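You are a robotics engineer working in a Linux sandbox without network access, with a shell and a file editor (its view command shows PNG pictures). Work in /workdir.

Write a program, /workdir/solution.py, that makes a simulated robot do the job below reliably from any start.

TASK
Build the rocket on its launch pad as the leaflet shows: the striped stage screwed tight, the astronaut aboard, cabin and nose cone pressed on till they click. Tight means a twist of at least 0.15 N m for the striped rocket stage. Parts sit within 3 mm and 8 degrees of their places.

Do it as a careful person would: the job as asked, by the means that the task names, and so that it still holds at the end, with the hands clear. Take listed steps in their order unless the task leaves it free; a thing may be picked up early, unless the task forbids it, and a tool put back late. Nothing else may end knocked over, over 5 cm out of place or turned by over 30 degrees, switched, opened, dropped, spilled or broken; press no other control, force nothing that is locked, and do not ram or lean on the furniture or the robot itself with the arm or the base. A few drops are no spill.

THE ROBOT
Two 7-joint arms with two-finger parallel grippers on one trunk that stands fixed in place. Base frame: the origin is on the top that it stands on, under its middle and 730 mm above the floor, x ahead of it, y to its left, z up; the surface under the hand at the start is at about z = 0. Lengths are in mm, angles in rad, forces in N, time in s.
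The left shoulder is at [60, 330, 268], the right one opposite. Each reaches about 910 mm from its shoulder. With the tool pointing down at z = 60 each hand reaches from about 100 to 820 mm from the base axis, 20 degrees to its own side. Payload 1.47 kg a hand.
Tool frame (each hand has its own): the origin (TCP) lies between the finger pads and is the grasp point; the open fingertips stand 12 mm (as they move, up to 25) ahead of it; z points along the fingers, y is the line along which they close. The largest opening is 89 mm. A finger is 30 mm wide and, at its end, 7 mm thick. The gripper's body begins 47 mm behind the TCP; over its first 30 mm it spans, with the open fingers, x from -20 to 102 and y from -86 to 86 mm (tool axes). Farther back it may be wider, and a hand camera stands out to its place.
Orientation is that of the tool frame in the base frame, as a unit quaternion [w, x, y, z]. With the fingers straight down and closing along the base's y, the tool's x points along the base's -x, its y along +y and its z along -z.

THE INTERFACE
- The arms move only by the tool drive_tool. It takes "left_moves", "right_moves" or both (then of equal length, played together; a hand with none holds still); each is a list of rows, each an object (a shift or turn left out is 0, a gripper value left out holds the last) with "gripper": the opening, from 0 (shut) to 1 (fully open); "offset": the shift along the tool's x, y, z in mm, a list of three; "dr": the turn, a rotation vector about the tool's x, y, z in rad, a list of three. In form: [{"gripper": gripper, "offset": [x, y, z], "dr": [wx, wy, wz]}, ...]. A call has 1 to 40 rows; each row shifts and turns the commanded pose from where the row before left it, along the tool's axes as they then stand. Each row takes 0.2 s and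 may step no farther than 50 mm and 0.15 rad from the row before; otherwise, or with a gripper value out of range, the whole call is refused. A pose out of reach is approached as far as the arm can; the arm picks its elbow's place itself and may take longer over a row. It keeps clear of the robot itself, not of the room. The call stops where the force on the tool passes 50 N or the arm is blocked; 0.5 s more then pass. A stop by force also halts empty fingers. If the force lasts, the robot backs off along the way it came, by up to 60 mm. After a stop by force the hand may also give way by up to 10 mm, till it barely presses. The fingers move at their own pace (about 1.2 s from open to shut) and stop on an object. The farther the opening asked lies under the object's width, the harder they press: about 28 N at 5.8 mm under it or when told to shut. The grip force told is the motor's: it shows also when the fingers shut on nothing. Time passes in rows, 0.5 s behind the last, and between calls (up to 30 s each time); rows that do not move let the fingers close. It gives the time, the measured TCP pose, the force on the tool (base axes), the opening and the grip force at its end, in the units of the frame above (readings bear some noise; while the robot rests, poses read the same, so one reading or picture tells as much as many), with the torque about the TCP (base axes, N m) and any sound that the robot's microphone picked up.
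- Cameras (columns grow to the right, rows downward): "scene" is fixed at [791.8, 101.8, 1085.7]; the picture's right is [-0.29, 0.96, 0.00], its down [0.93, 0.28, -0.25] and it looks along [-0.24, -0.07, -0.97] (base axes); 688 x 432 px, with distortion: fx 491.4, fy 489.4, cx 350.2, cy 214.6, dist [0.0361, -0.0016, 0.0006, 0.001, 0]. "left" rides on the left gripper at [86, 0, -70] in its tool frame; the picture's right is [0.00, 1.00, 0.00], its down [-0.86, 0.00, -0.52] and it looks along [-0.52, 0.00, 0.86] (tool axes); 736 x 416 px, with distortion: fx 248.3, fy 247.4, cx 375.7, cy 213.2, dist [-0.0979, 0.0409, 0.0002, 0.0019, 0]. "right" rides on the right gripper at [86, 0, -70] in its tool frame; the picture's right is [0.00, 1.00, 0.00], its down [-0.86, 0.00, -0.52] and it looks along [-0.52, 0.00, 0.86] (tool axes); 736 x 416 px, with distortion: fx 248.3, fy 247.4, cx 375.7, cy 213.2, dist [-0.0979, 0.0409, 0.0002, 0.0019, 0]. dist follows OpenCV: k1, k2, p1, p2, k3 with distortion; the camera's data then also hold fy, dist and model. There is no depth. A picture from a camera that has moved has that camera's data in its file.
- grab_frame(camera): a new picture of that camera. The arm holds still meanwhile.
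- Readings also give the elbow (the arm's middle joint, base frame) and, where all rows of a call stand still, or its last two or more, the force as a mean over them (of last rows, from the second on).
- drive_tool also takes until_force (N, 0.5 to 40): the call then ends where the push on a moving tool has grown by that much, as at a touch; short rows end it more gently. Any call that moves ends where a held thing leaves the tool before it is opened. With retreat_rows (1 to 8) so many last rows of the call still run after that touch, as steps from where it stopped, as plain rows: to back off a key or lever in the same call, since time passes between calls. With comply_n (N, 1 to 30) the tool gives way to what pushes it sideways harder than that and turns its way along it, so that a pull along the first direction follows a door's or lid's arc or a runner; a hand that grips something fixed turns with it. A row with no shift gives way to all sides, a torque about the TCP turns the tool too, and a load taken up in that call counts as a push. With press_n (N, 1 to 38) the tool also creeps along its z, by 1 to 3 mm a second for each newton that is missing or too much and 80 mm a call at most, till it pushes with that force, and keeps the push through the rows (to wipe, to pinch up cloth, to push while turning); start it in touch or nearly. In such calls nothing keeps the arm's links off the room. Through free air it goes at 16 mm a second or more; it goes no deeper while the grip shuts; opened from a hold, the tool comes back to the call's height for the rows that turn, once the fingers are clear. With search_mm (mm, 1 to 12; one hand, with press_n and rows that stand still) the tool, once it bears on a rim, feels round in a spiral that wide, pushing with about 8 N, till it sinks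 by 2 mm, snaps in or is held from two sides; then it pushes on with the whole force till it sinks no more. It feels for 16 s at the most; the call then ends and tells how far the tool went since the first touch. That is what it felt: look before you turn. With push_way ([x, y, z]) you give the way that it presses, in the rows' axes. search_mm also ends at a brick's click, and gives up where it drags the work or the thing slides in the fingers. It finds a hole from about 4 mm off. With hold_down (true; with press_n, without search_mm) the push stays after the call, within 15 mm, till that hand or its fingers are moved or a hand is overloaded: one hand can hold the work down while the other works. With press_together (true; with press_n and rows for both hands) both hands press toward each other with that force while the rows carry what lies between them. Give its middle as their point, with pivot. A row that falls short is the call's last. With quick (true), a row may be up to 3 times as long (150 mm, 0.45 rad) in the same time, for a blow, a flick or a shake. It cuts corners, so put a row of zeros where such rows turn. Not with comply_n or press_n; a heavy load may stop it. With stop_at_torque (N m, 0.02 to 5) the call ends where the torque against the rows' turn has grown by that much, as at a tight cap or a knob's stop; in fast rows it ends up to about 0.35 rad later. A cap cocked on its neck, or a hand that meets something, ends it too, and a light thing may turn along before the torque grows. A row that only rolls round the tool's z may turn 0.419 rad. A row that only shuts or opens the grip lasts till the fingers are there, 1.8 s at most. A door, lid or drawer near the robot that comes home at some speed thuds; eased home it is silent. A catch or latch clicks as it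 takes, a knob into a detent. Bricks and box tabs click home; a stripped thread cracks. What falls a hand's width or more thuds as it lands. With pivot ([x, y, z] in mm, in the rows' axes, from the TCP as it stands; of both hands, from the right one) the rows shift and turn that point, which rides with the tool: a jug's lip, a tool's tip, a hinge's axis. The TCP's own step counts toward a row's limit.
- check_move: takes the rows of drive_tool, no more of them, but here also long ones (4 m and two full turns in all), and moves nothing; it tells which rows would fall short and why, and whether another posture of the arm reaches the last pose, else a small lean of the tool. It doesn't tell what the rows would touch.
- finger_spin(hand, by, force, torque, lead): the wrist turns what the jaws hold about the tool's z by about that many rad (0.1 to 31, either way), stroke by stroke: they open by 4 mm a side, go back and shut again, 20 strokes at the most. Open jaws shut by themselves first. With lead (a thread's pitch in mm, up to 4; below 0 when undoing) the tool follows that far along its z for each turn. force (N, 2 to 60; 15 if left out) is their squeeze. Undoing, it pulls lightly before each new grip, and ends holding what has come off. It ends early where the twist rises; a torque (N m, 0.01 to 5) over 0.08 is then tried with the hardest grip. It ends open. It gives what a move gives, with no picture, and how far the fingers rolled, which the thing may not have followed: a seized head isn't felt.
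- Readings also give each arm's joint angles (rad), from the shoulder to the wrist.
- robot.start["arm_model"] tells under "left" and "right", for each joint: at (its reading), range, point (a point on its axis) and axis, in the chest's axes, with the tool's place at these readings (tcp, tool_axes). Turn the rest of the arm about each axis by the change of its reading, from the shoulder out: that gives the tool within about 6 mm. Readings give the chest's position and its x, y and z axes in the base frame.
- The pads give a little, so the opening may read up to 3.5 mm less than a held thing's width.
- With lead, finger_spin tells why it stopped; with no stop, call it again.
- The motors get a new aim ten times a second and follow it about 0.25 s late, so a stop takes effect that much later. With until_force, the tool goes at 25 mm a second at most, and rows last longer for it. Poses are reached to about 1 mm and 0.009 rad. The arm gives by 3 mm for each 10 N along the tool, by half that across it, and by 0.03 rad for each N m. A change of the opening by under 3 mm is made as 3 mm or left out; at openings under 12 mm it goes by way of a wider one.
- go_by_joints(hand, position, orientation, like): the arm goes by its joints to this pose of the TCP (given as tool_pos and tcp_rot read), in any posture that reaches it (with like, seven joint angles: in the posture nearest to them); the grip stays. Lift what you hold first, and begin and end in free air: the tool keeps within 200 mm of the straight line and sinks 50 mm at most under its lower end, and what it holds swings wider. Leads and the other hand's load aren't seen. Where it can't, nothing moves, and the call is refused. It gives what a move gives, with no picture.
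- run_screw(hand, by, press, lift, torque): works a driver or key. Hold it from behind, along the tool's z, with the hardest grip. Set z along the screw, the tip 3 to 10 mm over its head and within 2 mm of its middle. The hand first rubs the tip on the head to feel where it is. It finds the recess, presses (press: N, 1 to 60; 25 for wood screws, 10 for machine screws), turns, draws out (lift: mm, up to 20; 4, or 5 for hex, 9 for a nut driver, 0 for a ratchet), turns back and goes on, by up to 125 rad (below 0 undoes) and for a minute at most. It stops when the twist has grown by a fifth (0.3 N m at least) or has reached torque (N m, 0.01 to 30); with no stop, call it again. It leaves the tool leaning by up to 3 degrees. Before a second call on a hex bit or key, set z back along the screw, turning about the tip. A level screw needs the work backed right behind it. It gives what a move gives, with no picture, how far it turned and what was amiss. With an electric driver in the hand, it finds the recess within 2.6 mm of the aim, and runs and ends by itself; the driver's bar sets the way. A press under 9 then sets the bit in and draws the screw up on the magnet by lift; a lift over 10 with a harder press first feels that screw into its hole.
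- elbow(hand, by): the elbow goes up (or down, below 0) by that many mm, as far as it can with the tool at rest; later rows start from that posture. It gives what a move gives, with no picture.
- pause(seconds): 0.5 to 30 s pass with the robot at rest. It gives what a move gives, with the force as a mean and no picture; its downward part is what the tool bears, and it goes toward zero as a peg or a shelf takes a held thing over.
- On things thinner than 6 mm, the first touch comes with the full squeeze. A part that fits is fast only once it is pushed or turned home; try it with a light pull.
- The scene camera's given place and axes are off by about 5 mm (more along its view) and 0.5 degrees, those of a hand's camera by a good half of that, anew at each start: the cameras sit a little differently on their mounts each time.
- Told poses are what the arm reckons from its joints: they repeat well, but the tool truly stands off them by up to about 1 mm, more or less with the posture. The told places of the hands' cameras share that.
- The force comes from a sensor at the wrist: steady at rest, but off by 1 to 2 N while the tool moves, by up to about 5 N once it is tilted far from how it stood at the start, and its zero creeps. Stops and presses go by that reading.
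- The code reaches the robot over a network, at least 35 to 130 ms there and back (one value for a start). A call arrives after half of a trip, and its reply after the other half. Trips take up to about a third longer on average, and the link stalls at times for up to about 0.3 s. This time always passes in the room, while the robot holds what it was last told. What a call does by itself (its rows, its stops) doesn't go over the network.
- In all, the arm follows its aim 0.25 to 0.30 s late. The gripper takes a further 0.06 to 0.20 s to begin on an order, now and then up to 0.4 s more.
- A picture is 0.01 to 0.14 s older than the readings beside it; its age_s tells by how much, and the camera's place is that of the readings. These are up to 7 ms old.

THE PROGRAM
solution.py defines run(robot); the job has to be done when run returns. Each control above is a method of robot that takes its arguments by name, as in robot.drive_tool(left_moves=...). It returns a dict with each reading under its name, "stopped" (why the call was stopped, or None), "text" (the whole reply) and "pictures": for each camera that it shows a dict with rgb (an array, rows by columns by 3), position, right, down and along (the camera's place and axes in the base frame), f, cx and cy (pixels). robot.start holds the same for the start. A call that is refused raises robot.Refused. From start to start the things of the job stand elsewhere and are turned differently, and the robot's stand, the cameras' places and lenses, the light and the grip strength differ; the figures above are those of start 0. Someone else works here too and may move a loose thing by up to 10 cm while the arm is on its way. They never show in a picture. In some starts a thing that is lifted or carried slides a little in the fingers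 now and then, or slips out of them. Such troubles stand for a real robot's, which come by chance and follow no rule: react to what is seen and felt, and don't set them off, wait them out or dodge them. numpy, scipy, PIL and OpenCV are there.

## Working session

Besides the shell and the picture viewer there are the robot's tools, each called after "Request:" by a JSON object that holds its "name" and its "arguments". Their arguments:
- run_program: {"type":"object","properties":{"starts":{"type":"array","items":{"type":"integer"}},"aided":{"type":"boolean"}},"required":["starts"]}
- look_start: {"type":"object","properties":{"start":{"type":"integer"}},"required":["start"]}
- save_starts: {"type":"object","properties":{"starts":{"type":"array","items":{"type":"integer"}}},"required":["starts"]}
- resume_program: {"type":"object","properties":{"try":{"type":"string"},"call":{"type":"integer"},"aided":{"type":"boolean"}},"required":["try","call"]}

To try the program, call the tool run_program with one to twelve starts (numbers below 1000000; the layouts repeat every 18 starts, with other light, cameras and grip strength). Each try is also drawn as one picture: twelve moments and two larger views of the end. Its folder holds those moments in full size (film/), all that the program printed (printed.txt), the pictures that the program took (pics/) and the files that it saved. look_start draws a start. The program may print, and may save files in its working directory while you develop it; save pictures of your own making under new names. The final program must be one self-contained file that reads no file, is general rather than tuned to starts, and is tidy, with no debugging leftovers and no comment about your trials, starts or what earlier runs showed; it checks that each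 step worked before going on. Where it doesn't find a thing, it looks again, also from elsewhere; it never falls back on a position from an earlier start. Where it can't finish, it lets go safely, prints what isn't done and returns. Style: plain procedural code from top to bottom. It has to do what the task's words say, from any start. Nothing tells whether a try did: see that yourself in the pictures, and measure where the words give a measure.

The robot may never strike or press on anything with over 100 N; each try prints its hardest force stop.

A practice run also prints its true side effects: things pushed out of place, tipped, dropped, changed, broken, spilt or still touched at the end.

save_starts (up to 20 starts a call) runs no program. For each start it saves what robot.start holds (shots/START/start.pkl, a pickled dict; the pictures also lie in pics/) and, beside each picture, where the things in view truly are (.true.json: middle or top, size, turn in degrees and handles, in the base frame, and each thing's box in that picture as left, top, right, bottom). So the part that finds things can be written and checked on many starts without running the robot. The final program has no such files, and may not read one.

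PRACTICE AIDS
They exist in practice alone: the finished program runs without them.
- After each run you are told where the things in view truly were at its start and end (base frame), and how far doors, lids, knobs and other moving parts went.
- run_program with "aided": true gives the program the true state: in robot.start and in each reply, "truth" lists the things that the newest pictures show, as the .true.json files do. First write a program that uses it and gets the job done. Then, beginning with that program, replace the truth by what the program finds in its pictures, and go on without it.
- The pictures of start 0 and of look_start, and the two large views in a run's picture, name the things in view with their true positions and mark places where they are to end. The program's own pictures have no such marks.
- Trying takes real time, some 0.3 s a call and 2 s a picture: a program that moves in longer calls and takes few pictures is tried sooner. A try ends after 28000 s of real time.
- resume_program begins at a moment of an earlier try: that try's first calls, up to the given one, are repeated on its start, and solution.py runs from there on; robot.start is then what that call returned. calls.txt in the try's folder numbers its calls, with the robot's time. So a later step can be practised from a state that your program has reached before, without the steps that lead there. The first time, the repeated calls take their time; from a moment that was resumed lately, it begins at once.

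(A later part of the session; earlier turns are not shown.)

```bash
            park(other_hand(hand))
            find([name], look_round(hand, last, WIDE) + [snap("scene")], last, 260)
        elif lookouts in LOOKOUTS:
            find(kin, overview(lookouts), TABLE_MIDDLE, 680)
        for _ in range(2):
            if name not in STATE["things"]:
                break
            middle = middle_of(name)
            for hand in nearest_hands(middle)[::-1 if attempt % 3 == 2 else 1]:
                park(other_hand(hand))
                views = look_round(hand, middle, CLOSE)
                if len(views) == len(CLOSE):
                    break
            found = search(kin, views, middle, 130) if views else {}
            for other, (share, pose) in found.items():
                if share > (0.2 if other == name else 0.45):
                    note(other, pose)
            if found.get(name, (0,))[0] <= 0.2:
                STATE["not there"].append((name, middle))
                del STATE["things"][name]
            elif np.linalg.norm(middle_of(name) - middle) < 30:
                measure(name, views)
                return hand, views
    raise Trouble(f"the {name} is not to be found")


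def move_rocket(pose):
    change = pose @ inverse(pose_of("pad"))
    for name in ["pad", *STATE["rocket"]]:
        note(name, change @ pose_of(name))


def track_rocket(views, reaches=(8, 5, 3, 2)):
    """Follows the pad with all that is on it. Tells whether the views bear it out."""
    names = ["pad", *STATE["rocket"]]
    riders = [(STATE["things"][name]["shape"], inverse(pose_of("pad")) @ pose_of(name)) for name in names[1:]]
    others = solids(names, middle_of("pad"), 150)
    pose = fit(SHAPES["pad"], pose_of("pad"), views, reaches, (6, 6, 0.4, 0.001, 0.001, 0.08), others=others, riders=riders)
    group = [(SHAPES["pad"], pose, 0.5)] + [(shape, pose @ offset, 0.5) for shape, offset in riders]
    seen = judge(SHAPES["pad"], pose, views, group[1:] + others)[1] > 0.1
    if seen:
        move_rocket(pose)
    return seen


def find_rocket():
    """Looks for a pad that is no longer where it was, with a free hand."""
    middle = middle_of("pad")
    hand = next(hand for hand in nearest_hands(middle) if not STATE["held"][hand])
    park(other_hand(hand))
    views = look_round(hand, middle, WIDE)
    masks = [unexplained(view, STATE["rocket"]) for view in views]
    places = sightings("pad", views, masks, middle, 160, [])
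    if not places:
        raise Trouble("the launch pad is not to be seen")
    turned = heading(pose_of("pad")[:3, 0])
    move_rocket(shift(*max(places, key=lambda entry: entry[0])[2][:3, 3]) @ spin(turned))
    views = look_round(hand, middle_of("pad"), ((1.1, 280, 0.1), (-1.1, 280, 0.1)))
    if not track_rocket(views, (12, 8, 5, 3, 2, 1.5)):
        raise Trouble("the launch pad could not be measured")
    park(hand)
EOF
cat > src/i_grasp.py <<'EOF'


# ------------------------------------------------------------------------------------ handling

# For each kind of part: its width between the pads; the point that it is put on by and how far the
# fingertips go past that point; and the height on its axis that it is turned over by.
GRIPS = {
    "nozzle": (41.5, (0, 0, 4), 2, 6),
    "tail": (48, (0, 0, 30), 11, 22),
    "fin": (4, (29, 0, 39), 11, None),
    "ring": (52, (0, 0, 5), 3, 5),
    "stage": (48, (0, 0, 36), 12, 30),
    "cabin": (48, (0, 0, 24), 11, 20),
    "astronaut": (16, (0, 0, 37), 6, 19),
    "nose": (55, (0, 0, 13), 8, 12),
}
APPROACH = 45


def grasp_pose(kind, azimuth):
    """The tool's pose, in the part's frame, that a kind of part is put on with."""
    width, point, bite, _ = GRIPS[kind]
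    return pointing_down(point, azimuth) @ shift(z=bite - finger_reach(width))


def turns_of(kind):
    """The turns about its axis that leave a kind of part as it was."""
    return {"fin": np.zeros(1), "tail": np.arange(4) * np.pi / 2}.get(kind, np.arange(16) * np.pi / 8)


def open_grasps(hand, name, grasps, costs):
    """Yields those of some grasps that the hand can make, the easiest first: each one's index and
    cost, the fingers' opening and the posture that the approach starts from."""
    thing = STATE["things"][name]
    width = GRIPS[thing["kind"]][0]
    tools, body = thing["pose"] @ np.array(grasps), np.array([ball for ball in hand_balls(width) if ball[3] > 10])
    fair = np.array([k for k, tool in enumerate(tools) if tool[2, 2] < -0.35 and abs(tool[2, 1]) < 0.4
                     and (depth(thing["shape"], carry(grasps[k], body[:, :3])) + body[:, 3]).max() < 0], int)
    for gap in (width + 16, width + 8)[:2 * bool(len(fair))]:
        joints, effort = postures(hand, tools[fair] @ shift(z=finger_reach(width) - finger_reach(gap)), gap, spare=[name], least=0.3)
        effort += np.array(costs)[fair] + 6 * np.abs(tools[fair, 2, 1]) + 3 * (1 + tools[fair, 2, 2]) + 3 * (gap < width + 16)
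        for k in np.argsort(effort)[:min(12, np.isfinite(effort).sum())]:
            way = straight_way(hand, joints[k], tools[fair[k]] @ shift(z=-APPROACH))
            if way is not None and clearance(hand, way, gap, spare=[name]) > 0.3:
                yield fair[k], effort[k], gap, way[-1]


def plan_mounting(hand, name, seats):
    """The easiest grasp that lets the hand put the part on one of its seats: cost, grasp, opening and posture."""
    kind = kind_of(name)
    azimuths = np.array([0, np.pi]) if kind == "fin" else heading(pose_of(name)[2, :3]) + np.arange(24) * np.pi / 12
    grasps, best = [grasp_pose(kind, azimuth) for azimuth in azimuths], (np.inf,)
    for k, cost, gap, posture in open_grasps(hand, name, grasps, 2.5 * (azimuths > 0) * (kind == "fin")):
        if cost + 0.3 < best[0]:
            cost += postures(hand, [seat @ grasps[k] for seat in seats], GRIPS[kind][0], spare=[name], least=0.3)[1].min()
            best = min(best, (cost, grasps[k], gap, posture), key=lambda plan: plan[0])
    return best


def free_spots(name):
    """The three places on the boards that are farthest from other parts, for each board."""
    spots = []
    for board, places in (("hull board", itertools.product((-60, 0, 60), (-80, 0, 80))), ("fin board", ((55, -80), (55, 80)))):
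        if board in STATE["things"]:
            points = carry(pose_of(board), np.array([(x, y, 12.0) for x, y in places]))
            room = np.min([-depth(thing["shape"], carry(inverse(thing["pose"]), points + 10 * Z))
                           for other, thing in STATE["things"].items() if other not in (name, board)], 0)
            spots += [points[k] for k in np.argsort(-room)[:3] if room[k] > 50]
    return spots


def plan_setting_down(hand, name, grasp):
    """Where to set a part down that is held by a grasp, upright if it can be: the cost and the tool's pose."""
    shape, kind = SHAPES[kind_of(name)], kind_of(name)
    lean, side = angle_between(grasp[:3, 2], -Z), np.sign(grasp[2, 0] + 1e-9)
    steady = 0.7 * np.arctan2(shape["corners"][:, 0].max(), shape["middle"][2])
    spots = sorted(free_spots(name), key=lambda spot: np.linalg.norm(spot - STATE["arms"][hand]["point"][0]))[:3]
    best = np.inf, None
    for left, price in ((0, 0), (steady / 2, 1), (steady, 2), (np.pi / 2, 12)):
        if price < best[0] and abs(lean - left) < 1.2 and left <= lean and spots:
            tools = [pointing_down(spot, yaw, side * (lean - left)) for spot in spots for yaw in np.arange(8) * np.pi / 4]
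            corners = carry(inverse(grasp), shape["corners"]) @ tools[0][2, :3]
            tools = [shift(z=-corners.min()) @ tool for tool in tools]
            costs = postures(hand, tools, GRIPS[kind][0] + 14, spare=[name], least=0.3)[1]
            best = min(best, (price + costs.min(), tools[costs.argmin()]), key=lambda plan: plan[0])
    return best


def plan_turning(hand, name):
    """The easiest grasp that lets the hand set a round part down upright elsewhere: cost, grasp, opening and posture."""
    kind = kind_of(name)
    width, _, _, height = GRIPS[kind]
    up = pose_of(name)[2, :3]
    choices = [(heading(up) + azimuth, lean, lift) for azimuth in (np.arange(12) * np.pi / 6 if abs(up[2]) > 0.8 else (0, np.pi))
               for lean in np.arange(-2.6, 2.61, 0.2 + 0.2 * (abs(up[2]) > 0.8)) for lift in (0, 4, 8)]
    grasps = [shift(*lift * up) @ pointing_down(height * Z, azimuth, lean) @ shift(z=min(width / 3, 11) - finger_reach(width))
              for azimuth, lean, lift in choices]
    best, endings = (np.inf,), {}
    for k, cost, gap, posture in open_grasps(hand, name, grasps, [0.3 * lift + 2 * abs(lean) for _, lean, lift in choices]):
        if cost < best[0]:
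            if choices[k][1:] not in endings:
                endings[choices[k][1:]] = plan_setting_down(hand, name, grasps[k])[0]
            best = min(best, (cost + endings[choices[k][1:]], grasps[k], gap, posture), key=lambda plan: plan[0])
    return best


def look_in_hand(hand):
    """Measures how the part sits in the fingers. Gives the view."""
    view, name = snap(hand), STATE["held"][hand]
    thing, tool = STATE["things"][name], view["tool"]
    expected = thing["pose"] = tool @ thing["in hand"]
    roll = 0.004 if name in FINS else 0.1
    share = refit(name, [view], (8, 0.5, 8, 0.02, 0.3, roll), tool[:3, :3], (8, 5, 3, 2, 1.5))
    corners = thing["shape"]["corners"]
    slid = np.abs(project(view, carry(thing["pose"], corners)) - project(view, carry(expected, corners))).max()
    show(f'in hand, share {share:.2f} slid {slid:.1f}', inverse(tool) @ thing["pose"] @ inverse(thing["in hand"]))  # DEV
    if slid < 4:
        thing["pose"] = expected
        refit(name, [view], (0.3, 0.2, 0.08, 0.004, 0.003, roll), tool[:3, :3], (2.5, 1.5))
    thing["in hand"] = inverse(tool) @ thing["pose"]
    return view


def pick_up(hand, name, views, grasp, gap, posture):
    """Takes a part by a planned grasp, after a last look, and lifts it."""
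    thing = STATE["things"][name]
    set_gap(hand, gap)
    travel(hand, thing["pose"] @ grasp @ shift(z=-APPROACH), posture)
    view, before = snap(hand), thing["pose"]
    measure(name, views + [view])
    share = judge(thing["shape"], thing["pose"], [view], solids([name], middle_of(name), 150))[1]
    show(f'last look, share {share:.2f}', thing["pose"], before)  # DEV
    if share < 0.15:
        raise Trouble(f"the {name} is no longer where it was")
    tare(hand)
    drive(hand, thing["pose"] @ grasp @ shift(z=-30), 20)
    drive(hand, thing["pose"] @ grasp, 4, until_force=6)
    if np.linalg.norm((told_pose(hand) - thing["pose"] @ grasp)[:3, 3]) > 3:
        raise Trouble(f"the fingers met something beside the {name}")
    width = set_gap(hand, 0)
    print('   gripped', name, width, STATE["now"][hand + "_gripper_force"])  # DEV
    if not -3.6 < width - GRIPS[thing["kind"]][0] < 3 or width < 1.5:
        raise Trouble(f"the fingers missed the {name}")
    STATE["held"][hand], thing["in hand"], thing["width"] = name, inverse(grasp), width
    drive(hand, shift(z=35) @ STATE["aim"][hand], 12)
    look_in_hand(hand)


def back_off(hand):
    """Opens the fingers and draws them back."""
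    STATE["held"][hand] = None
    set_gap(hand, max(finger_gap(hand) + 14, 20))
    drive(hand, STATE["aim"][hand] @ shift(z=-APPROACH), 15)


def set_down(hand):
    """Sets the held part down on a free place of a board."""
    name = STATE["held"][hand]
    thing = STATE["things"][name]
    _, goal = plan_setting_down(hand, name, inverse(thing["in hand"]))
    if goal is None:
        raise Trouble(f"no free place for the {name}")
    travel(hand, shift(z=25) @ goal)
    tare(hand)
    drive(hand, shift(z=-8) @ goal, 2.5, until_force=3)
    bear_down(hand, 0, 1)
    back_off(hand)
    axis = thing["pose"][:3, 2]
    if axis[2] > 0.7:
        thing["pose"] = frame(thing["pose"][:3, 3] * [1, 1, 0] + 12 * Z, swing(axis, Z) @ thing["pose"][:3, :3])


def rearrange(hand, name, views):
    """Moves a part that is badly placed for taking to a free place, upright if it can."""
    for hand in (hand, other_hand(hand))[:2 * (name not in FINS)]:
        park(other_hand(hand))
        cost, *plan = plan_turning(hand, name)
        print('   turning cost', hand, cost)  # DEV
        if np.isfinite(cost):
            pick_up(hand, name, views, *plan)
            set_down(hand)
            return
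    raise Trouble(f"no grasp for the {name}")
EOF
cat > src/j_build.py <<'EOF'


# ------------------------------------------------------------------------------------ building

# For each kind of part: the part that guides it, its seat in that part's frame, how far over the
# seat it enters, and how far over the seat it is in.
SEATS = {
    "nozzle": ("pad", shift(z=12), 92, 27),
    "tail": ("pad", shift(z=36), 68, 2.5),
    "fin": ("tail", shift(13.45, 0, -17), 39, 2.5),
    "ring": ("pad", shift(z=80), 24, 2.5),
    "stage": ("pad", shift(z=90), 14, 8.5),
    "cabin": ("stage", shift(z=50), 7, 3.5),
    "astronaut": ("cabin", shift(z=12), 28, 3.3),
    "nose": ("cabin", shift(z=32.7), 26, 3.8),
}
NOZZLE_DROP = 25
PECKS = [radius * level(angle) for radius, count in ((0.8, 6), (1.5, 10), (2.3, 14)) for angle in np.arange(count) * 2 * np.pi / count]
TIGHT = 0.22
THREAD_PITCH = 1.25
WRIST_SWING = 2.6


def seats_of(name):
    """The poses in which a part would be in its place."""
    base, seat, _, _ = SEATS[kind_of(name)]
    seats = [pose_of(base) @ spin(angle) @ seat for angle in turns_of("tail" if name in FINS else name)]
    return [seat for seat in seats if name not in FINS
            or all(np.linalg.norm((seat - pose_of(other))[:3, 3]) > 8 for other in FINS if other in STATE["rocket"])]


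def take_as_seated(name):
    """Counts a part to the rocket if it was seen in its place. Tells whether it was."""
    pose = pose_of(name)
    seat = min(seats_of(name), key=lambda seat: np.linalg.norm((seat - pose)[:3]))
    miss = (pose - seat)[:3, 3]
    show('seat check', pose, seat)  # DEV
    seated = np.linalg.norm(miss[:2]) < 2.5 and -2.5 < miss[2] < {"stage": 8.5, "cabin": 3.5, "nose": 3.8}.get(name, 2.2) and angle_between(pose[:3, 2], Z) < 0.12
    if seated:
        note(name, seat)
        STATE["rocket"].append(name)
    return seated


def bring(hand, name):
    """Carries the held part over its seat and measures both there. Gives the tool's pose at the seat."""
    thing = STATE["things"][name]
    base, _, entry, _ = SEATS[thing["kind"]]
    for _ in range(4):
        k = visit(hand, [shift(z=entry + 14) @ seat @ inverse(thing["in hand"]) for seat in seats_of(name)], 3)
        if k is None:
            raise Trouble(f"the {hand} hand can't bring the {name} to the rocket")
        view, before = look_in_hand(hand), pose_of("pad")
        if not track_rocket([view]):
            find_rocket()
            continue
        show('pad moved', pose_of("pad"), before); b4 = pose_of(base)  # DEV
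        guide = fit(SHAPES[base], pose_of(base), [view], (2.5, 1.5), (1, 1, 0.1, 0.001, 0.001, 0.01), others=solids([base], middle_of(base), 150))
        show('guide ' + base, guide, b4)  # DEV
        goal = guide @ inverse(pose_of(base)) @ seats_of(name)[k] @ inverse(thing["in hand"])
        if np.linalg.norm((shift(z=entry + 14) @ goal - STATE["aim"][hand])[:3, 3]) < 6:
            return goal
    raise Trouble(f"the {name} did not come to rest over its place")


def insert(hand, name, goal):
    """Lowers the held part to its seat. Where it lands on a rim, it tries again round that point."""
    _, _, entry, inside = SEATS[kind_of(name)]
    end = goal[2, 3] + (NOZZLE_DROP if name == "nozzle" else -2)
    drive(hand, shift(z=entry + 4) @ goal, 6)
    tare(hand)
    lowest, pecks = np.inf, []
    for _ in range(45):
        drive(hand, shift(z=end - STATE["aim"][hand][2, 3]) @ STATE["aim"][hand], 2.2, until_force=4)
        left = (told_pose(hand) - goal)[2, 3]
        print('   left', round(left, 1), (told_pose(hand) - goal)[:2, 3], felt(hand))  # DEV
        if left < inside:
            return
        if left < lowest - 1.5:
            bear_down(hand, 7, 2)
            lowest, pecks = left, [told_pose(hand)[:3, 3] * [1, 1, 0] + offset for offset in PECKS]
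            if (told_pose(hand) - goal)[2, 3] < left - 1.5:
                continue
        if not pecks:
            break
        above = goal[2, 3] + left + 2.5
        drive(hand, shift(z=above - STATE["aim"][hand][2, 3]) @ STATE["aim"][hand], 6)
        drive(hand, frame(pecks.pop(0) + above * Z, goal[:3, :3]), 6)
    raise Trouble(f"the {name} does not go in")


def put_on(name, attempt):
    """Fetches a part and puts it on the rocket."""
    for _ in range(4):
        hand, views = locate(name, attempt)
        if take_as_seated(name):
            return
        for hand in (hand, other_hand(hand)):
            park(other_hand(hand))
            cost, *plan = plan_mounting(hand, name, [shift(z=NOZZLE_DROP * (name == "nozzle")) @ seat for seat in seats_of(name)])
            print('   mounting cost', hand, cost)  # DEV
            if np.isfinite(cost) or pose_of(name)[2, 2] < 0.4:
                break
        if np.isfinite(cost):
            break
        rearrange(nearest_hands(middle_of(name))[0], name, views)
    else:
        raise Trouble(f"the {name} did not come to stand")
    pick_up(hand, name, views, *plan)
    goal = bring(hand, name)
    STATE["clicks"] = 0
    insert(hand, name, goal)
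    if felt(hand)[2] > 1.5:
        bear_down(hand, 0, 1)
    back_off(hand)
    note(name, goal @ STATE["things"][name]["in hand"])
    view = snap(hand)
    track_rocket([view], (3, 2))
    share = refit(name, [view], (0.3, 0.3, 4, 0.01, 0.01, 0.01), reaches=(6, 4, 2.5, 1.5))
    print('   seated share', round(share, 2))  # DEV
    if share < 0.15 or not take_as_seated(name):
        raise Trouble(f"the {name} is not seen in its place")


def come_over(name, attempt, tool, gap):
    """Takes a hand to where it will grip or press a part of the rocket, given as the tool's pose
    on that part. Gives the hand and that pose, as a last look has it."""
    hand = nearest_hands(middle_of(name))[attempt % 3 == 2]
    park(other_hand(hand))
    set_gap(hand, gap)
    for _ in range(3):
        tools = [spin(angle) @ tool for angle in turns_of(name)]
        k = visit(hand, [shift(z=APPROACH) @ pose_of(name) @ choice for choice in tools], 5)
        if k is None:
            break
        if track_rocket([snap(hand)]):
            return hand, pose_of(name) @ tools[k]
        find_rocket()
    raise Trouble(f"the {hand} hand can't get at the {name}")


def wrist_roll(hand):
    """How far the wrist has rolled about the tool's z."""
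    model = STATE["arms"][hand]
    return joint_angles(hand)[6] * np.sign(np.dot(model["axis"][6], model["tool_axes"][2]))


def twist_felt(hand):
    """The torque that resists a turn to the right, as the median of some readings."""
    readings = [felt(hand)[5]]
    while len(readings) < 5 and np.median(readings) > 0.1:
        act("pause", seconds=0.5)
        readings.append(felt(hand)[5])
    return np.median(readings)


def screw_tight(name, attempt):
    """Turns the stage down the stud, stroke by stroke, till it resists with the torque TIGHT."""
    hand, goal = come_over(name, attempt, shift(z=2) @ grasp_pose(name, 0), 64)
    drive(hand, goal, 10, until_force=6)
    twist = 0.0
    for _ in range(12):
        for _ in range(2):
            drive(hand, STATE["aim"][hand] @ spin(max(-WRIST_SWING - wrist_roll(hand), -3)), twist=0.4)
        if not track_rocket([snap(hand)], (5, 3, 2)):
            raise Trouble("the rocket has moved")
        show('stage from tool', pose_of(name), STATE["aim"][hand])  # DEV
        drive(hand, shift(*(pose_of(name) - STATE["aim"][hand])[:2, 3]) @ STATE["aim"][hand], 3)
        tare(hand)
        if abs(set_gap(hand, 0) - GRIPS[name][0]) > 3:
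            raise Trouble("the fingers missed the stage")
        while wrist_roll(hand) < WRIST_SWING - 0.1 and twist < TIGHT:
            bear_down(hand, 14, 2)
            angle = min(WRIST_SWING - wrist_roll(hand), 1.3) if twist < 0.1 else 0.03 + 0.8 * (TIGHT - twist)
            drive(hand, STATE["aim"][hand] @ spin(angle) @ shift(z=THREAD_PITCH * angle / (2 * np.pi)), twist=min(0.1, angle / 2), stop_at_torque=0.09)
            twist = twist_felt(hand)
            print('   roll', round(wrist_roll(hand), 2), 'twist', round(twist, 3), felt(hand), told_pose(hand)[:3, 3])  # DEV
        bear_down(hand, 0, 1)
        set_gap(hand, 64)
        if twist >= TIGHT:
            break
    drive(hand, shift(z=APPROACH) @ STATE["aim"][hand], 15)
    view = snap(hand)
    track_rocket([view])
    seat = pose_of(name)
    refit(name, [view], (0.3, 0.3, 4, 0.01, 0.01, 0.01), reaches=(6, 4, 2.5, 1.5))
    height = (pose_of(name) - seat)[2, 3]
    print('   stage height', height)  # DEV
    note(name, seat)
    if twist < TIGHT or height > 2.5:
        raise Trouble("the stage is not tight on its seat")


def press_home(name, attempt):
    """Presses on the cabin's floor or the nose's tip with shut fingertips till it clicks."""
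    if STATE["clicks"]:
        return
    top, aside = {"cabin": (16.7, 0), "nose": (69.4, 3.5)}[name]
    hand, goal = come_over(name, attempt, pointing_down(top * Z, 0) @ shift(0, aside, -finger_reach(0)), 0)
    drive(hand, shift(z=28 if name == "cabin" else 10) @ goal, 10)
    tare(hand)
    drive(hand, shift(z=-5) @ goal, 2.2, until_force=4)
    if abs((told_pose(hand) - goal)[2, 3] - 1) > 3.5:
        raise Trouble(f"the fingers did not land on the {name}")
    for force in (9, 15, 21, 27, 33, 38, 42):
        if not STATE["clicks"]:
            bear_down(hand, force, 2)
            print('   press', force, (told_pose(hand) - goal)[:3, 3], felt(hand))  # DEV
    bear_down(hand, 0, 1)
    drive(hand, shift(z=APPROACH) @ STATE["aim"][hand], 10)
    if not STATE["clicks"]:
        raise Trouble(f"the {name} did not click")


def make_room(name, attempt):
    """Moves loose parts that lie on or against the launch pad to a board."""
    for part in itertools.chain(*LOOK_ALIKES):
        if part in STATE["things"] and np.linalg.norm((middle_of(part) - middle_of(name))[:2]) < 62 + SHAPES[part]["radius"]:
            hand, views = locate(part, attempt)
            rearrange(hand, part, views)
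EOF
cat > src/m_main.py <<'EOF'


# ------------------------------------------------------------------------------------- the job

STEPS = [(make_room, "pad"), (put_on, "nozzle"), (put_on, "tail"), *[(put_on, fin) for fin in FINS], (put_on, "ring"),
         (put_on, "stage"), (screw_tight, "stage"), (put_on, "cabin"), (press_home, "cabin"), (put_on, "astronaut"),
         (put_on, "nose"), (press_home, "nose")]


def free_hands():
    """Brings both hands clear and empty after a step that failed."""
    for hand in HANDS:
        if STATE["held"][hand]:
            try:
                drive(hand, shift(z=50) @ STATE["aim"][hand], 10)
                set_down(hand)
            except Trouble as trouble:
                print(trouble)
        if STATE["held"][hand]:
            drive(hand, shift(z=-STATE["aim"][hand][2, 3]) @ STATE["aim"][hand], 5, until_force=3)
        if STATE["aim"][hand][2, 3] < 280:
            back_off(hand)


def do_step(step, name):
    """Tries a step till it works, five times at the most. Tells whether it did."""
    for attempt in range(5):
        try:
            step(name, attempt)
            return True
        except Trouble as trouble:
            print(f"{step.__name__} {name}: {trouble}")
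            free_hands()
    return False


def run(robot):
    begin(robot)
    homes = {hand: shift(z=max(0, 350 - pose[2, 3])) @ pose for hand, pose in STATE["aim"].items()}
    done = 0
    try:
        survey()
        while done < len(STEPS) and do_step(*STEPS[done]):
            done += 1
        for hand in HANDS:
            visit(hand, [homes[hand]])
    except Trouble as trouble:
        print(trouble)
    print("Not done:", ", ".join(f"{step.__name__} {name}" for step, name in STEPS[done:]) or "nothing")
EOF
cat > src/z_dev.py <<'EOF'

# ---- development wrapper (not part of the final program)
import pickle, time as _time, traceback, os, sys
np.set_printoptions(precision=2, suppress=True, linewidth=200)
_SHOTS = []
_snap = snap
def snap(camera, tag=''):
    r = STATE["robot"].grab_frame(camera=camera); pic = r["pictures"][camera]
    f = sys._getframe(1); tag = f.f_code.co_name
    if tag == 'look_round': tag = f.f_back.f_code.co_name
    _SHOTS.append(dict(pic, tag=tag + ':' + _STEP[0], hand=camera, gap={h: finger_gap(h) for h in HANDS}, truth=r.get('truth'),
                       things={n: t['pose'].copy() for n, t in STATE['things'].items()}, held=dict(STATE['held']), time=STATE['now']['time_s'],
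                       inhand={n: t['in hand'].copy() for n, t in STATE['things'].items() if 'in hand' in t}, rocket=list(STATE['rocket']), table=dict(STATE['table']),
                       cal={k: v.copy() for k, v in STATE['mount error'].items()}, aim={h: told_pose(h) for h in HANDS}, joints={h: joint_angles(h) for h in HANDS}, arms=STATE['arms'], chest=STATE['chest']))
    if r.get('truth'): STATE['truth'] = r['truth']
    return make_view(pic, camera, finger_gap(camera) if camera in HANDS else None)
_act = act
def act(control, **a):
    try: return _act(control, **a)
    finally:
        r = STATE['now']
        h = a.get('hand') or ('left' if 'left_moves' in a else 'right')
        extra = [l for l in r['text'].split('\n') if not l.startswith(('time_s', 'left_', 'right_', 'chest', 'left joints', 'right joints', 'hardest', 'stops so'))]
        extra = [l for l in extra if 'as much as was asked' not in l and 'torque grew by the amount' not in l]
        if extra or VERBOSE:
            print('   .', r['time_s'], control, h, {k: v for k, v in a.items() if 'moves' not in k and k not in ('hand', 'position', 'orientation', 'like')} or '', r[h + '_tool_pos'], 'F', r[h + '_wrist_force'], 'gap', r[h + '_finger_gap'], ' | '.join(extra)[:330])
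VERBOSE = False
_STEP = ['']
_WORDS = dict(pad='launch pad', nozzle='nozzle', tail='tail', ring='locking', fin='rocket fin', astronaut='astro', stage='stage', cabin='cabin', nose='nose', leaflet='leaflet')
def _vs_truth(name, pose):
    m = carry(pose, SHAPES[kind_of(name)]['middle'])
    T = [t for t in STATE.get('truth') or [] if _WORDS.get(kind_of(name), name) in t['name']]
    s = f"at {m.round(1)} tilt {np.degrees(np.arccos(np.clip(pose[2, 2], -1, 1))):.0f}"
    if not T: return s
    t = min(T, key=lambda t: np.linalg.norm(m - t['centre']))
    return s + f" | truth off {(m - t['centre']).round(1)} tilt {t['tilt']} dyaw {np.degrees(wrap(heading(pose[:3, 0]) - np.radians(t['yaw']), LOOKS[kind_of(name)][1] or 1e-9)):.1f}"
_search = search
def search(names, views, middle, within):
    r = _search(names, views, middle, within)
    for n in names: print('   search', n, len(views), within, f'{r[n][0]:.2f} {_vs_truth(n, r[n][1])}' if n in r else 'none')
    return r
_do_step = do_step
def do_step(step, name):
    k = STEPS.index((step, name))
    if k < STATE.get('resume at', 0): return True
    STATE['resume at'] = k
    if not STATE.pop('just resumed', False): checkpoint(f'{k} {step.__name__} {name}')
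    _STEP[0] = name
    if k >= STOP_AT: raise Trouble('dev stop')
    return _do_step(step, name)
STOP_AT = 99
def checkpoint(tag):
    os.makedirs('/workdir/ckpt', exist_ok=True)
    act('pause', seconds=0.5)
    keep = {k: v for k, v in STATE.items() if k not in ('robot', 'now', 'truth')}
    keep['things'] = {n: {k: v for k, v in t.items() if k not in ('shape', 'views')} for n, t in STATE['things'].items()}
    pickle.dump(keep, open('/workdir/ckpt/%s.pkl' % _key(STATE['now']), 'wb'))
    print('==', tag, 'time', STATE['now']['time_s'], 'call', _CALLS[0], 'real', round(_time.time() - _T0[0]), 'shots', len(_SHOTS), flush=True)
def _key(r):
    return '%.1f_%.0f_%.0f' % (r['time_s'], r['left_tool_pos'][0], r['right_tool_pos'][0])
_survey = survey
def survey():
    robot = STATE['robot']
    if robot.start['time_s'] < 1:
        _survey(); print('   pad', _vs_truth('pad', pose_of('pad')), {k: np.r_[v[:3, 3], turn_vector(v[:3, :3]) * 1000].round(1).tolist() for k, v in STATE['mount error'].items()}); return
    import glob
    files = glob.glob('/workdir/ckpt/*.pkl')
    parts = lambda f: [float(x) for x in os.path.basename(f)[:-4].split('_')]
    off = lambda f: abs(parts(f)[0] - robot.start['time_s']) + abs(parts(f)[1] - robot.start['left_tool_pos'][0]) + abs(parts(f)[2] - robot.start['right_tool_pos'][0])
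    print('resumed', min(files, key=off), off(min(files, key=off)))
    STATE.update(pickle.load(open(min(files, key=off), 'rb')), robot=robot, now=robot.start)
    STATE['just resumed'] = True
    for n, t in STATE['things'].items(): t['shape'] = SHAPES[t['kind']]
_CALLS = [0]; _T0 = [0]
class _Counting:
    def __init__(self, robot): self.robot, self.start = robot, robot.start
    def __getattr__(self, name):
        f = getattr(self.robot, name)
        if name == 'Refused': return f
        def call(**a):
            _CALLS[0] += 1
            return f(**a)
        return call
def show(tag, pose, ref=None):
    p = pose if ref is None else inverse(ref) @ pose
    print('  ', tag, p[:3, 3], 'deg', np.degrees(turn_vector(p[:3, :3])))
_run = run
def run(robot):
    t0 = _T0[0] = _time.time(); c0 = _time.process_time()
    log = open('log.txt', 'w', buffering=1); out = sys.stdout; sys.stdout = log
    try: _run(_Counting(robot))
    except Exception: traceback.print_exc(file=log)
    finally:
        pickle.dump(_SHOTS, open('shots.pkl', 'wb'))
        print('real', round(_time.time() - t0), 'cpu', round(_time.process_time() - c0), 'pictures', len(_SHOTS), 'sim', STATE['now']['time_s'])
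        sys.stdout = out; log.close()
        print(''.join(l for l in open('log.txt') if not l.startswith(('  ', '=='))))
EOF
mkdir -p old/x && mv src/x*.py old/x/; rm -rf ckpt; cat > build.sh <<'EOF'
#!/bin/bash
# build.sh [patch file]  -> solution.py (dev) ; "build.sh final" leaves the dev wrapper and "# DEV" lines out
cd /workdir
if [ "$1" = final ]; then cat src/[a-m]_*.py | grep -v '# DEV$' > solution.py
else cat src/[a-m]_*.py src/z_dev.py $1 > solution.py; fi
python3 -m py_compile solution.py && wc -l solution.py
EOF
echo 'STOP_AT = 3' > tmp/stop.py; bash build.sh tmp/stop.py; python3 -m pyflakes solution.py 2>&1 | head
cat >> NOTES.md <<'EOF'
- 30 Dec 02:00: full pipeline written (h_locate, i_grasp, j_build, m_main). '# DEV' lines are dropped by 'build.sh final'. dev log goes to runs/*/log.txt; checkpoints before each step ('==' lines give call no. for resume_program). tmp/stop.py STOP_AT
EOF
```

```text
1751 solution.py
python3.13: No module named pyflakes
```

```bash
cd /workdir && bash build.sh
```

```text
1750 solution.py
```

Request:
{"name": "run_program", "arguments": {"starts": [19,21], "aided": true}}

```text
start 19: the program ran to its end; ended at 2175 s after 1951 calls; force stops 0; side effects: none; picture: runs/018_start19/film.png
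truly, at the start (base frame, mm): launch pad middle [413.0, -106.0, 52.0], turned 90.0 degrees; rocket nozzle middle [576.0, -184.0, 12.0], turned -126.0 degrees; slotted tail section middle [418.0, -293.0, 34.0], turned 110.0 degrees; locking ring middle [392.0, -397.0, 17.0], turned -137.0 degrees; rocket fin middle [532.0, 169.0, 43.0], turned 84.0 degrees; rocket fin middle [482.0, 175.0, 43.0], turned 84.0 degrees; rocket fin middle [433.0, 180.0, 43.0], turned 84.0 degrees; rocket fin middle [383.0, 186.0, 43.0], turned 84.0 degrees; astronaut figure middle [418.0, 54.0, 23.0], turned -31.0 degrees; striped rocket stage middle [652.0, -162.0, 29.0], turned 15.0 degrees; rocket cabin middle [588.0, 253.0, 32.0], turned 165.0 degrees; nose cone middle [509.0, 89.0, 20.0], turned 131.0 degrees; toy rocket leaflet middle [169.0, -41.0, 133.0], turned 94.0 degrees; fin board middle [474.0, 237.0, 17.0], turned 84.0 degrees; hull board middle [481.0, -398.0, 6.0], turned 87.0 degrees
truly, at the end (base frame, mm): launch pad middle [305.0, -244.0, 52.0], turned 136.0 degrees; rocket nozzle middle [306.0, -243.0, 24.0], turned -77.0 degrees; slotted tail section middle [305.0, -244.0, 58.0], turned 136.0 degrees; locking ring middle [305.0, -244.0, 85.0], turned -28.0 degrees; rocket fin middle [280.0, -218.0, 49.0], turned 136.0 degrees; rocket fin middle [280.0, -269.0, 49.0], turned -134.0 degrees; rocket fin middle [330.0, -218.0, 49.0], turned 46.0 degrees; rocket fin middle [331.0, -269.0, 49.0], turned -44.0 degrees; astronaut figure middle [418.0, 54.0, 23.0], turned -31.0 degrees; striped rocket stage middle [305.0, -244.0, 118.0], turned -32.0 degrees; rocket cabin middle [586.0, 251.0, 32.0], turned 164.0 degrees; nose cone middle [509.0, 89.0, 20.0],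 turned 131.0 degrees; toy rocket leaflet middle [167.0, 7.0, 133.0], turned 85.0 degrees; fin board middle [472.0, 238.0, 17.0], turned 83.0 degrees; hull board middle [483.0, -417.0, 6.0], turned 93.0 degrees
put_on fin 2: the fin 2 does not go in
put_on fin 4: no grasp for the fin 4
put_on fin 4: no grasp for the fin 4
screw_tight stage: the rocket has moved
screw_tight stage: the launch pad could not be measured
screw_tight stage: the launch pad could not be measured
screw_tight stage: the launch pad could not be measured
screw_tight stage: the launch pad could not be measured
Not done: screw_tight stage, put_on cabin, press_home cabin, put_on astronaut, put_on nose, press_home nose
real 8685 cpu 67 pictures 103 sim 2175.4

start 21: the program ran to its end; ended at 2678 s after 2298 calls; force stops 0; side effects: none; picture: runs/018_start21/film.png
truly, at the start (base frame, mm): launch pad middle [476.0, -67.0, 52.0], turned 122.0 degrees; rocket nozzle middle [342.0, -379.0, 20.0], turned -135.0 degrees; slotted tail section middle [543.0, -371.0, 34.0], turned 164.0 degrees; locking ring middle [620.0, -80.0, 5.0], turned 105.0 degrees; rocket fin middle [575.0, 179.0, 43.0], turned 86.0 degrees; rocket fin middle [525.0, 183.0, 43.0], turned 86.0 degrees; rocket fin middle [475.0, 187.0, 43.0], turned 86.0 degrees; rocket fin middle [425.0, 190.0, 43.0], turned 86.0 degrees; astronaut figure middle [484.0, 80.0, 23.0], turned -83.0 degrees; striped rocket stage middle [477.0, -271.0, 41.0], turned 11.0 degrees; rocket cabin middle [562.0, 100.0, 26.0], turned -144.0 degrees; nose cone middle [599.0, 268.0, 31.0], turned -154.0 degrees; toy rocket leaflet middle [218.0, -83.0, 133.0], turned 91.0 degrees; hull board middle [493.0, -332.0, 6.0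], turned 90.0 degrees; fin board middle [515.0, 245.0, 17.0], turned 86.0 degrees
truly, at the end (base frame, mm): launch pad middle [307.0, -211.0, 52.0], turned -114.0 degrees; rocket nozzle middle [307.0, -211.0, 24.0], turned 62.0 degrees; slotted tail section middle [307.0, -211.0, 58.0], turned -24.0 degrees; locking ring middle [307.0, -211.0, 85.0], turned -170.0 degrees; rocket fin middle [293.0, -244.0, 49.0], turned -114.0 degrees; rocket fin middle [275.0, -196.0, 49.0], turned 156.0 degrees; rocket fin middle [340.0, -225.0, 49.0], turned -24.0 degrees; rocket fin middle [322.0, -178.0, 49.0], turned 66.0 degrees; astronaut figure middle [484.0, 80.0, 23.0], turned -83.0 degrees; striped rocket stage middle [307.0, -211.0, 118.0], turned 22.0 degrees; rocket cabin middle [561.0, 101.0, 26.0], turned -142.0 degrees; nose cone middle [597.0, 268.0, 32.0], turned -153.0 degrees; toy rocket leaflet middle [163.0, 9.0, 133.0], turned 84.0 degrees; hull board middle [498.0, -366.0, 6.0], turned 99.0 degrees; fin board middle [513.0, 245.0, 17.0], turned 85.0 degrees
put_on fin 3: the fin 3 is not seen in its place
screw_tight stage: the rocket has moved
screw_tight stage: the launch pad could not be measured
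screw_tight stage: the launch pad could not be measured
screw_tight stage: the launch pad could not be measured
screw_tight stage: the launch pad could not be measured
Not done: screw_tight stage, put_on cabin, press_home cabin, put_on astronaut, put_on nose, press_home nose
real 10354 cpu 71 pictures 100 sim 2678.1
```

```bash
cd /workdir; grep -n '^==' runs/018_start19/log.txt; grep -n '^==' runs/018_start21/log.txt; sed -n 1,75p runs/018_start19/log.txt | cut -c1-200
```

```text
14:== 0 make_room pad time 72.2 call 46 real 92 shots 19
15:== 1 put_on nozzle time 73.2 call 47 real 93 shots 19
28:== 2 put_on tail time 109.3 call 71 real 141 shots 25
42:== 3 put_on fin 1 time 147.5 call 98 real 193 shots 31
56:== 4 put_on fin 2 time 186.8 call 129 real 249 shots 37
112:== 5 put_on fin 3 time 359.2 call 284 real 542 shots 48
131:== 6 put_on fin 4 time 412.9 call 330 real 608 shots 54
158:== 7 put_on ring time 490.8 call 385 real 690 shots 64
172:== 8 put_on stage time 524.5 call 409 real 731 shots 70
185:== 9 screw_tight stage time 554.8 call 434 real 767 shots 76
14:== 0 make_room pad time 79.4 call 46 real 96 shots 19
15:== 1 put_on nozzle time 80.5 call 47 real 97 shots 19
36:== 2 put_on tail time 150.8 call 92 real 183 shots 29
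51:== 3 put_on fin 1 time 193.5 call 122 real 240 shots 35
68:== 4 put_on fin 2 time 244.7 call 162 real 308 shots 41
81:== 5 put_on fin 3 time 279.5 call 187 real 348 shots 47
98:== 6 put_on fin 4 time 337.8 call 228 real 436 shots 55
112:== 7 put_on ring time 379.1 call 258 real 492 shots 61
126:== 8 put_on stage time 425.1 call 285 real 542 shots 67
140:== 9 screw_tight stage time 460.7 call 313 real 587 shots 73
   search leaflet 7 680 0.36 at [182.2 -44.3 129.8] tilt 0
   search fin board 7 680 0.25 at [474.2 236.7  17. ] tilt 0
   search hull board 7 680 0.31 at [ 481.2 -394.3    6. ] tilt 0 | truth off [0.2 3.7 0. ] tilt 0 dyaw 0.5
   search pad 7 680 0.25 at [ 413.8 -104.4   51.1] tilt 0 | truth off [ 0.8  1.6 -0.9] tilt 0 dyaw -11.3
   search nozzle 9 680 0.69 at [ 575.7 -183.5   12. ] tilt 0 | truth off [-0.3  0.5 -0. ] tilt 0 dyaw 0.0
   search stage 9 680 0.49 at [ 651.6 -161.6   28.9] tilt 1 | truth off [-0.4  0.4 -0.1] tilt 0 dyaw 0.0
   search tail 9 680 0.41 at [ 418.6 -293.3   34.4] tilt 0 | truth off [ 0.6 -0.3  0.4] tilt 0 dyaw -0.0
   search cabin 9 680 0.41 at [587.5 254.2  29.1] tilt 3 | truth off [-0.5  1.2 -2.9] tilt 0 dyaw -0.0
   search ring 9 680 0.67 at [ 392.6 -397.2   17.8] tilt 2 | truth off [ 0.6 -0.2  0.8] tilt 0 dyaw -0.0
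   search nose 9 680 0.54 at [509.3  89.9  20.9] tilt 113 | truth off [0.3 0.9 0.9] tilt 115 dyaw 0.0
   search astronaut 9 680 0.42 at [418.   54.7  27.8] tilt 1 | truth off [0.  0.7 4.8] tilt 0 dyaw 0.0
   search pad 10 140 0.50 at [ 412.3 -106.3   52.7] tilt 0 | truth off [-0.7 -0.3  0.7] tilt 0 dyaw -2.8
   pad at [ 412.5 -105.8   52.2] tilt 0 | truth off [-0.5  0.2  0.2] tilt 0 dyaw -0.6 {'left': [1.4, -0.9, -6.1, -4.0, -3.3, 2.9], 'right': [-1.7, -2.4, 1.4, -0.9, 1.2, 3.0], 'scene': [-2.9, -1.5, 7.5
== 0 make_room pad time 72.2 call 46 real 92 shots 19
== 1 put_on nozzle time 73.2 call 47 real 93 shots 19
   search nozzle 2 130 0.77 at [ 576.4 -183.9   12.6] tilt 0 | truth off [0.4 0.1 0.6] tilt 0 dyaw -0.0
   seat check [164.41 -76.39 -11.47] deg [-0.06  0.05 -4.95]
   mounting cost right 3.424219259950776
   last look, share 0.72 [-0.    0.04  0.05] deg [ 0.   -0.   -1.01]
   gripped nozzle 40.0 27.7
   in hand, share 0.74 slid 1.8 [-0.23  0.25 -0.65] deg [ 0.26  0.26 -0.01]
   in hand, share 0.74 slid 0.5 [ 0.42  0.06 -0.54] deg [ 0.15  0.17 -0.02]
   pad moved [-0.26 -0.21  0.14] deg [-0.    0.   -0.27]
   guide pad [ 0.   -0.    0.01] deg [-0.  0.  0.]
   left 23.1 [-0.14 -0.02] [ 0.2   0.   -0.1  -0.01  0.04  0.  ]
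   seated share 0.48
   seat check [-0.37  0.2  -1.37] deg [ 0.15 -0.09 -0.97]
== 2 put_on tail time 109.3 call 71 real 141 shots 25
   search stage 2 130 none
   search tail 2 130 0.43 at [ 418.6 -293.    34. ] tilt 0 | truth off [0.6 0.  0. ] tilt 0 dyaw -0.3
   seat check [   5.39 -186.95  -23.94] deg [-0.04  0.06 19.63]
   mounting cost right 0.3827351452625316
   last look, share 0.59 [-0.04 -0.05  0.12] deg [-0.01 -0.   -0.  ]
   gripped tail 48.0 27.8
   in hand, share 0.45 slid 2.9 [-0.98  0.13 -0.39] deg [0.03 0.2  0.16]
   in hand, share 0.29 slid 0.8 [-0.05  0.04 -0.28] deg [-0.03  0.16 -0.06]
   pad moved [-0.05 -0.17 -0.11] deg [-0.01  0.   -0.63]
   guide pad [-0.02 -0.03  0.  ] deg [-0.  0.  0.]
   left 0.3 [-0.33  0.19] [-0.8  -0.3   0.8  -0.01 -0.02  0.01]
   seated share 0.49
   seat check [ 0.12  0.01 -0.28] deg [-0.06 -0.12  0.6 ]
== 3 put_on fin 1 time 147.5 call 98 real 193 shots 31
   search fin 1 2 130 0.46 at [531.8 170.1  43.3] tilt 2 | truth off [-0.2  1.1  0.3] tilt 2 dyaw -0.6
   seat check [ 241.39 -111.42   -5.4 ] deg [ 0.33  1.67 -5.65]
   mounting cost left 2.9489862828561746
   last look, share 0.31 [ 0.37  0.45 -0.79] deg [-0.08 -0.43 -0.35]
   gripped fin 1 4.0 26.4
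   in hand, share 0.53 slid 5.0 [ 0.91  1.01 -3.5 ] deg [ 0.32 -0.51  0.07]
   in hand, share 0.55 slid 1.4 [ 0.37 -0.01 -0.88] deg [-0.35 -0.75  0.02]
   pad moved [-0.35  0.91  0.59] deg [-0.07  0.03  0.5 ]
   guide tail [0.06 0.08 0.01] deg [-0.02 -0.   -0.02]
   left 2.8 [-0.5  -1.07] [-1.3  -1.4   1.9   0.06 -0.14  0.  ]
   left 2.5 [-0.5  -1.07] [-1.2   0.7   0.9   0.06 -0.09 -0.01]
   seated share 0.32
   seat check [-0.72 -1.01  1.78] deg [-0.59  0.15  0.14]
== 4 put_on fin 2 time 186.8 call 129 real 249 shots 37
   search fin 2 2 130 0.46 at [481.  175.7  43.3] tilt 2 | truth off [-0.   0.7  0.3] tilt 2 dyaw 0.1
   seat check [ 49.41 257.62  -5.49] deg [-0.79  1.58 83.93]
   mounting cost left 3.0146875613373534
   last look, share 0.33 [ 0.3   0.42 -1.05] deg [-0.28 -0.58 -0.33]
   gripped fin 2 4.0 25.7
   in hand, share 0.49 slid 10.0 [ 1.57  0.98 -3.58] deg [ 0.34 -6.01  0.09]
   in hand, share 0.54 slid 0.6 [ 0.12  0.06 -0.38] deg [-0.39  0.05  0.01]
   pad moved [ 0.71 -0.88 -0.22] deg [ 0.07 -0.01 -0.13]
   guide tail [ 0.01 -0.09  0.01] deg [ 0.   -0.01  0.03]
   left 30.5 [-0.43 -0.32] [-0.6  -0.8  -0.3   0.11  0.04  0.02]
   left 30.7 [-1.13 -0.12] [-0.9   0.5  -0.5   0.02  0.02  0.02]
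   left 30.8 [-1.33  0.28] [-1.2  -0.2  -0.4   0.07  0.04  0.02]
   left 31.0 [-1.33  0.38] [-0.6   0.1  -0.2  -0.02  0.01  0.  ]
   left 30.6 [-1.23 -0.22] [0.   0.2  0.1  0.05 0.01 0.02]
   left 30.7 [-1.23 -0.42] [-0.2   0.1   0.1   0.11 -0.01  0.04]
   left 32.6 [-0.93 -0.72] [-1.4  -0.2  -1.1   0.11 -0.03  0.03]
   left 30.9 [-0.23 -0.82] [-1.7   0.1  -0.1   0.09  0.03  0.03]
   left 30.7 [-0.13  0.18] [-1.5  -0.5  -0.5   0.07  0.03  0.01]
   left 30.7 [-0.03  0.68] [-0.9  -1.   -0.3   0.09 -0.02 -0.01]
```

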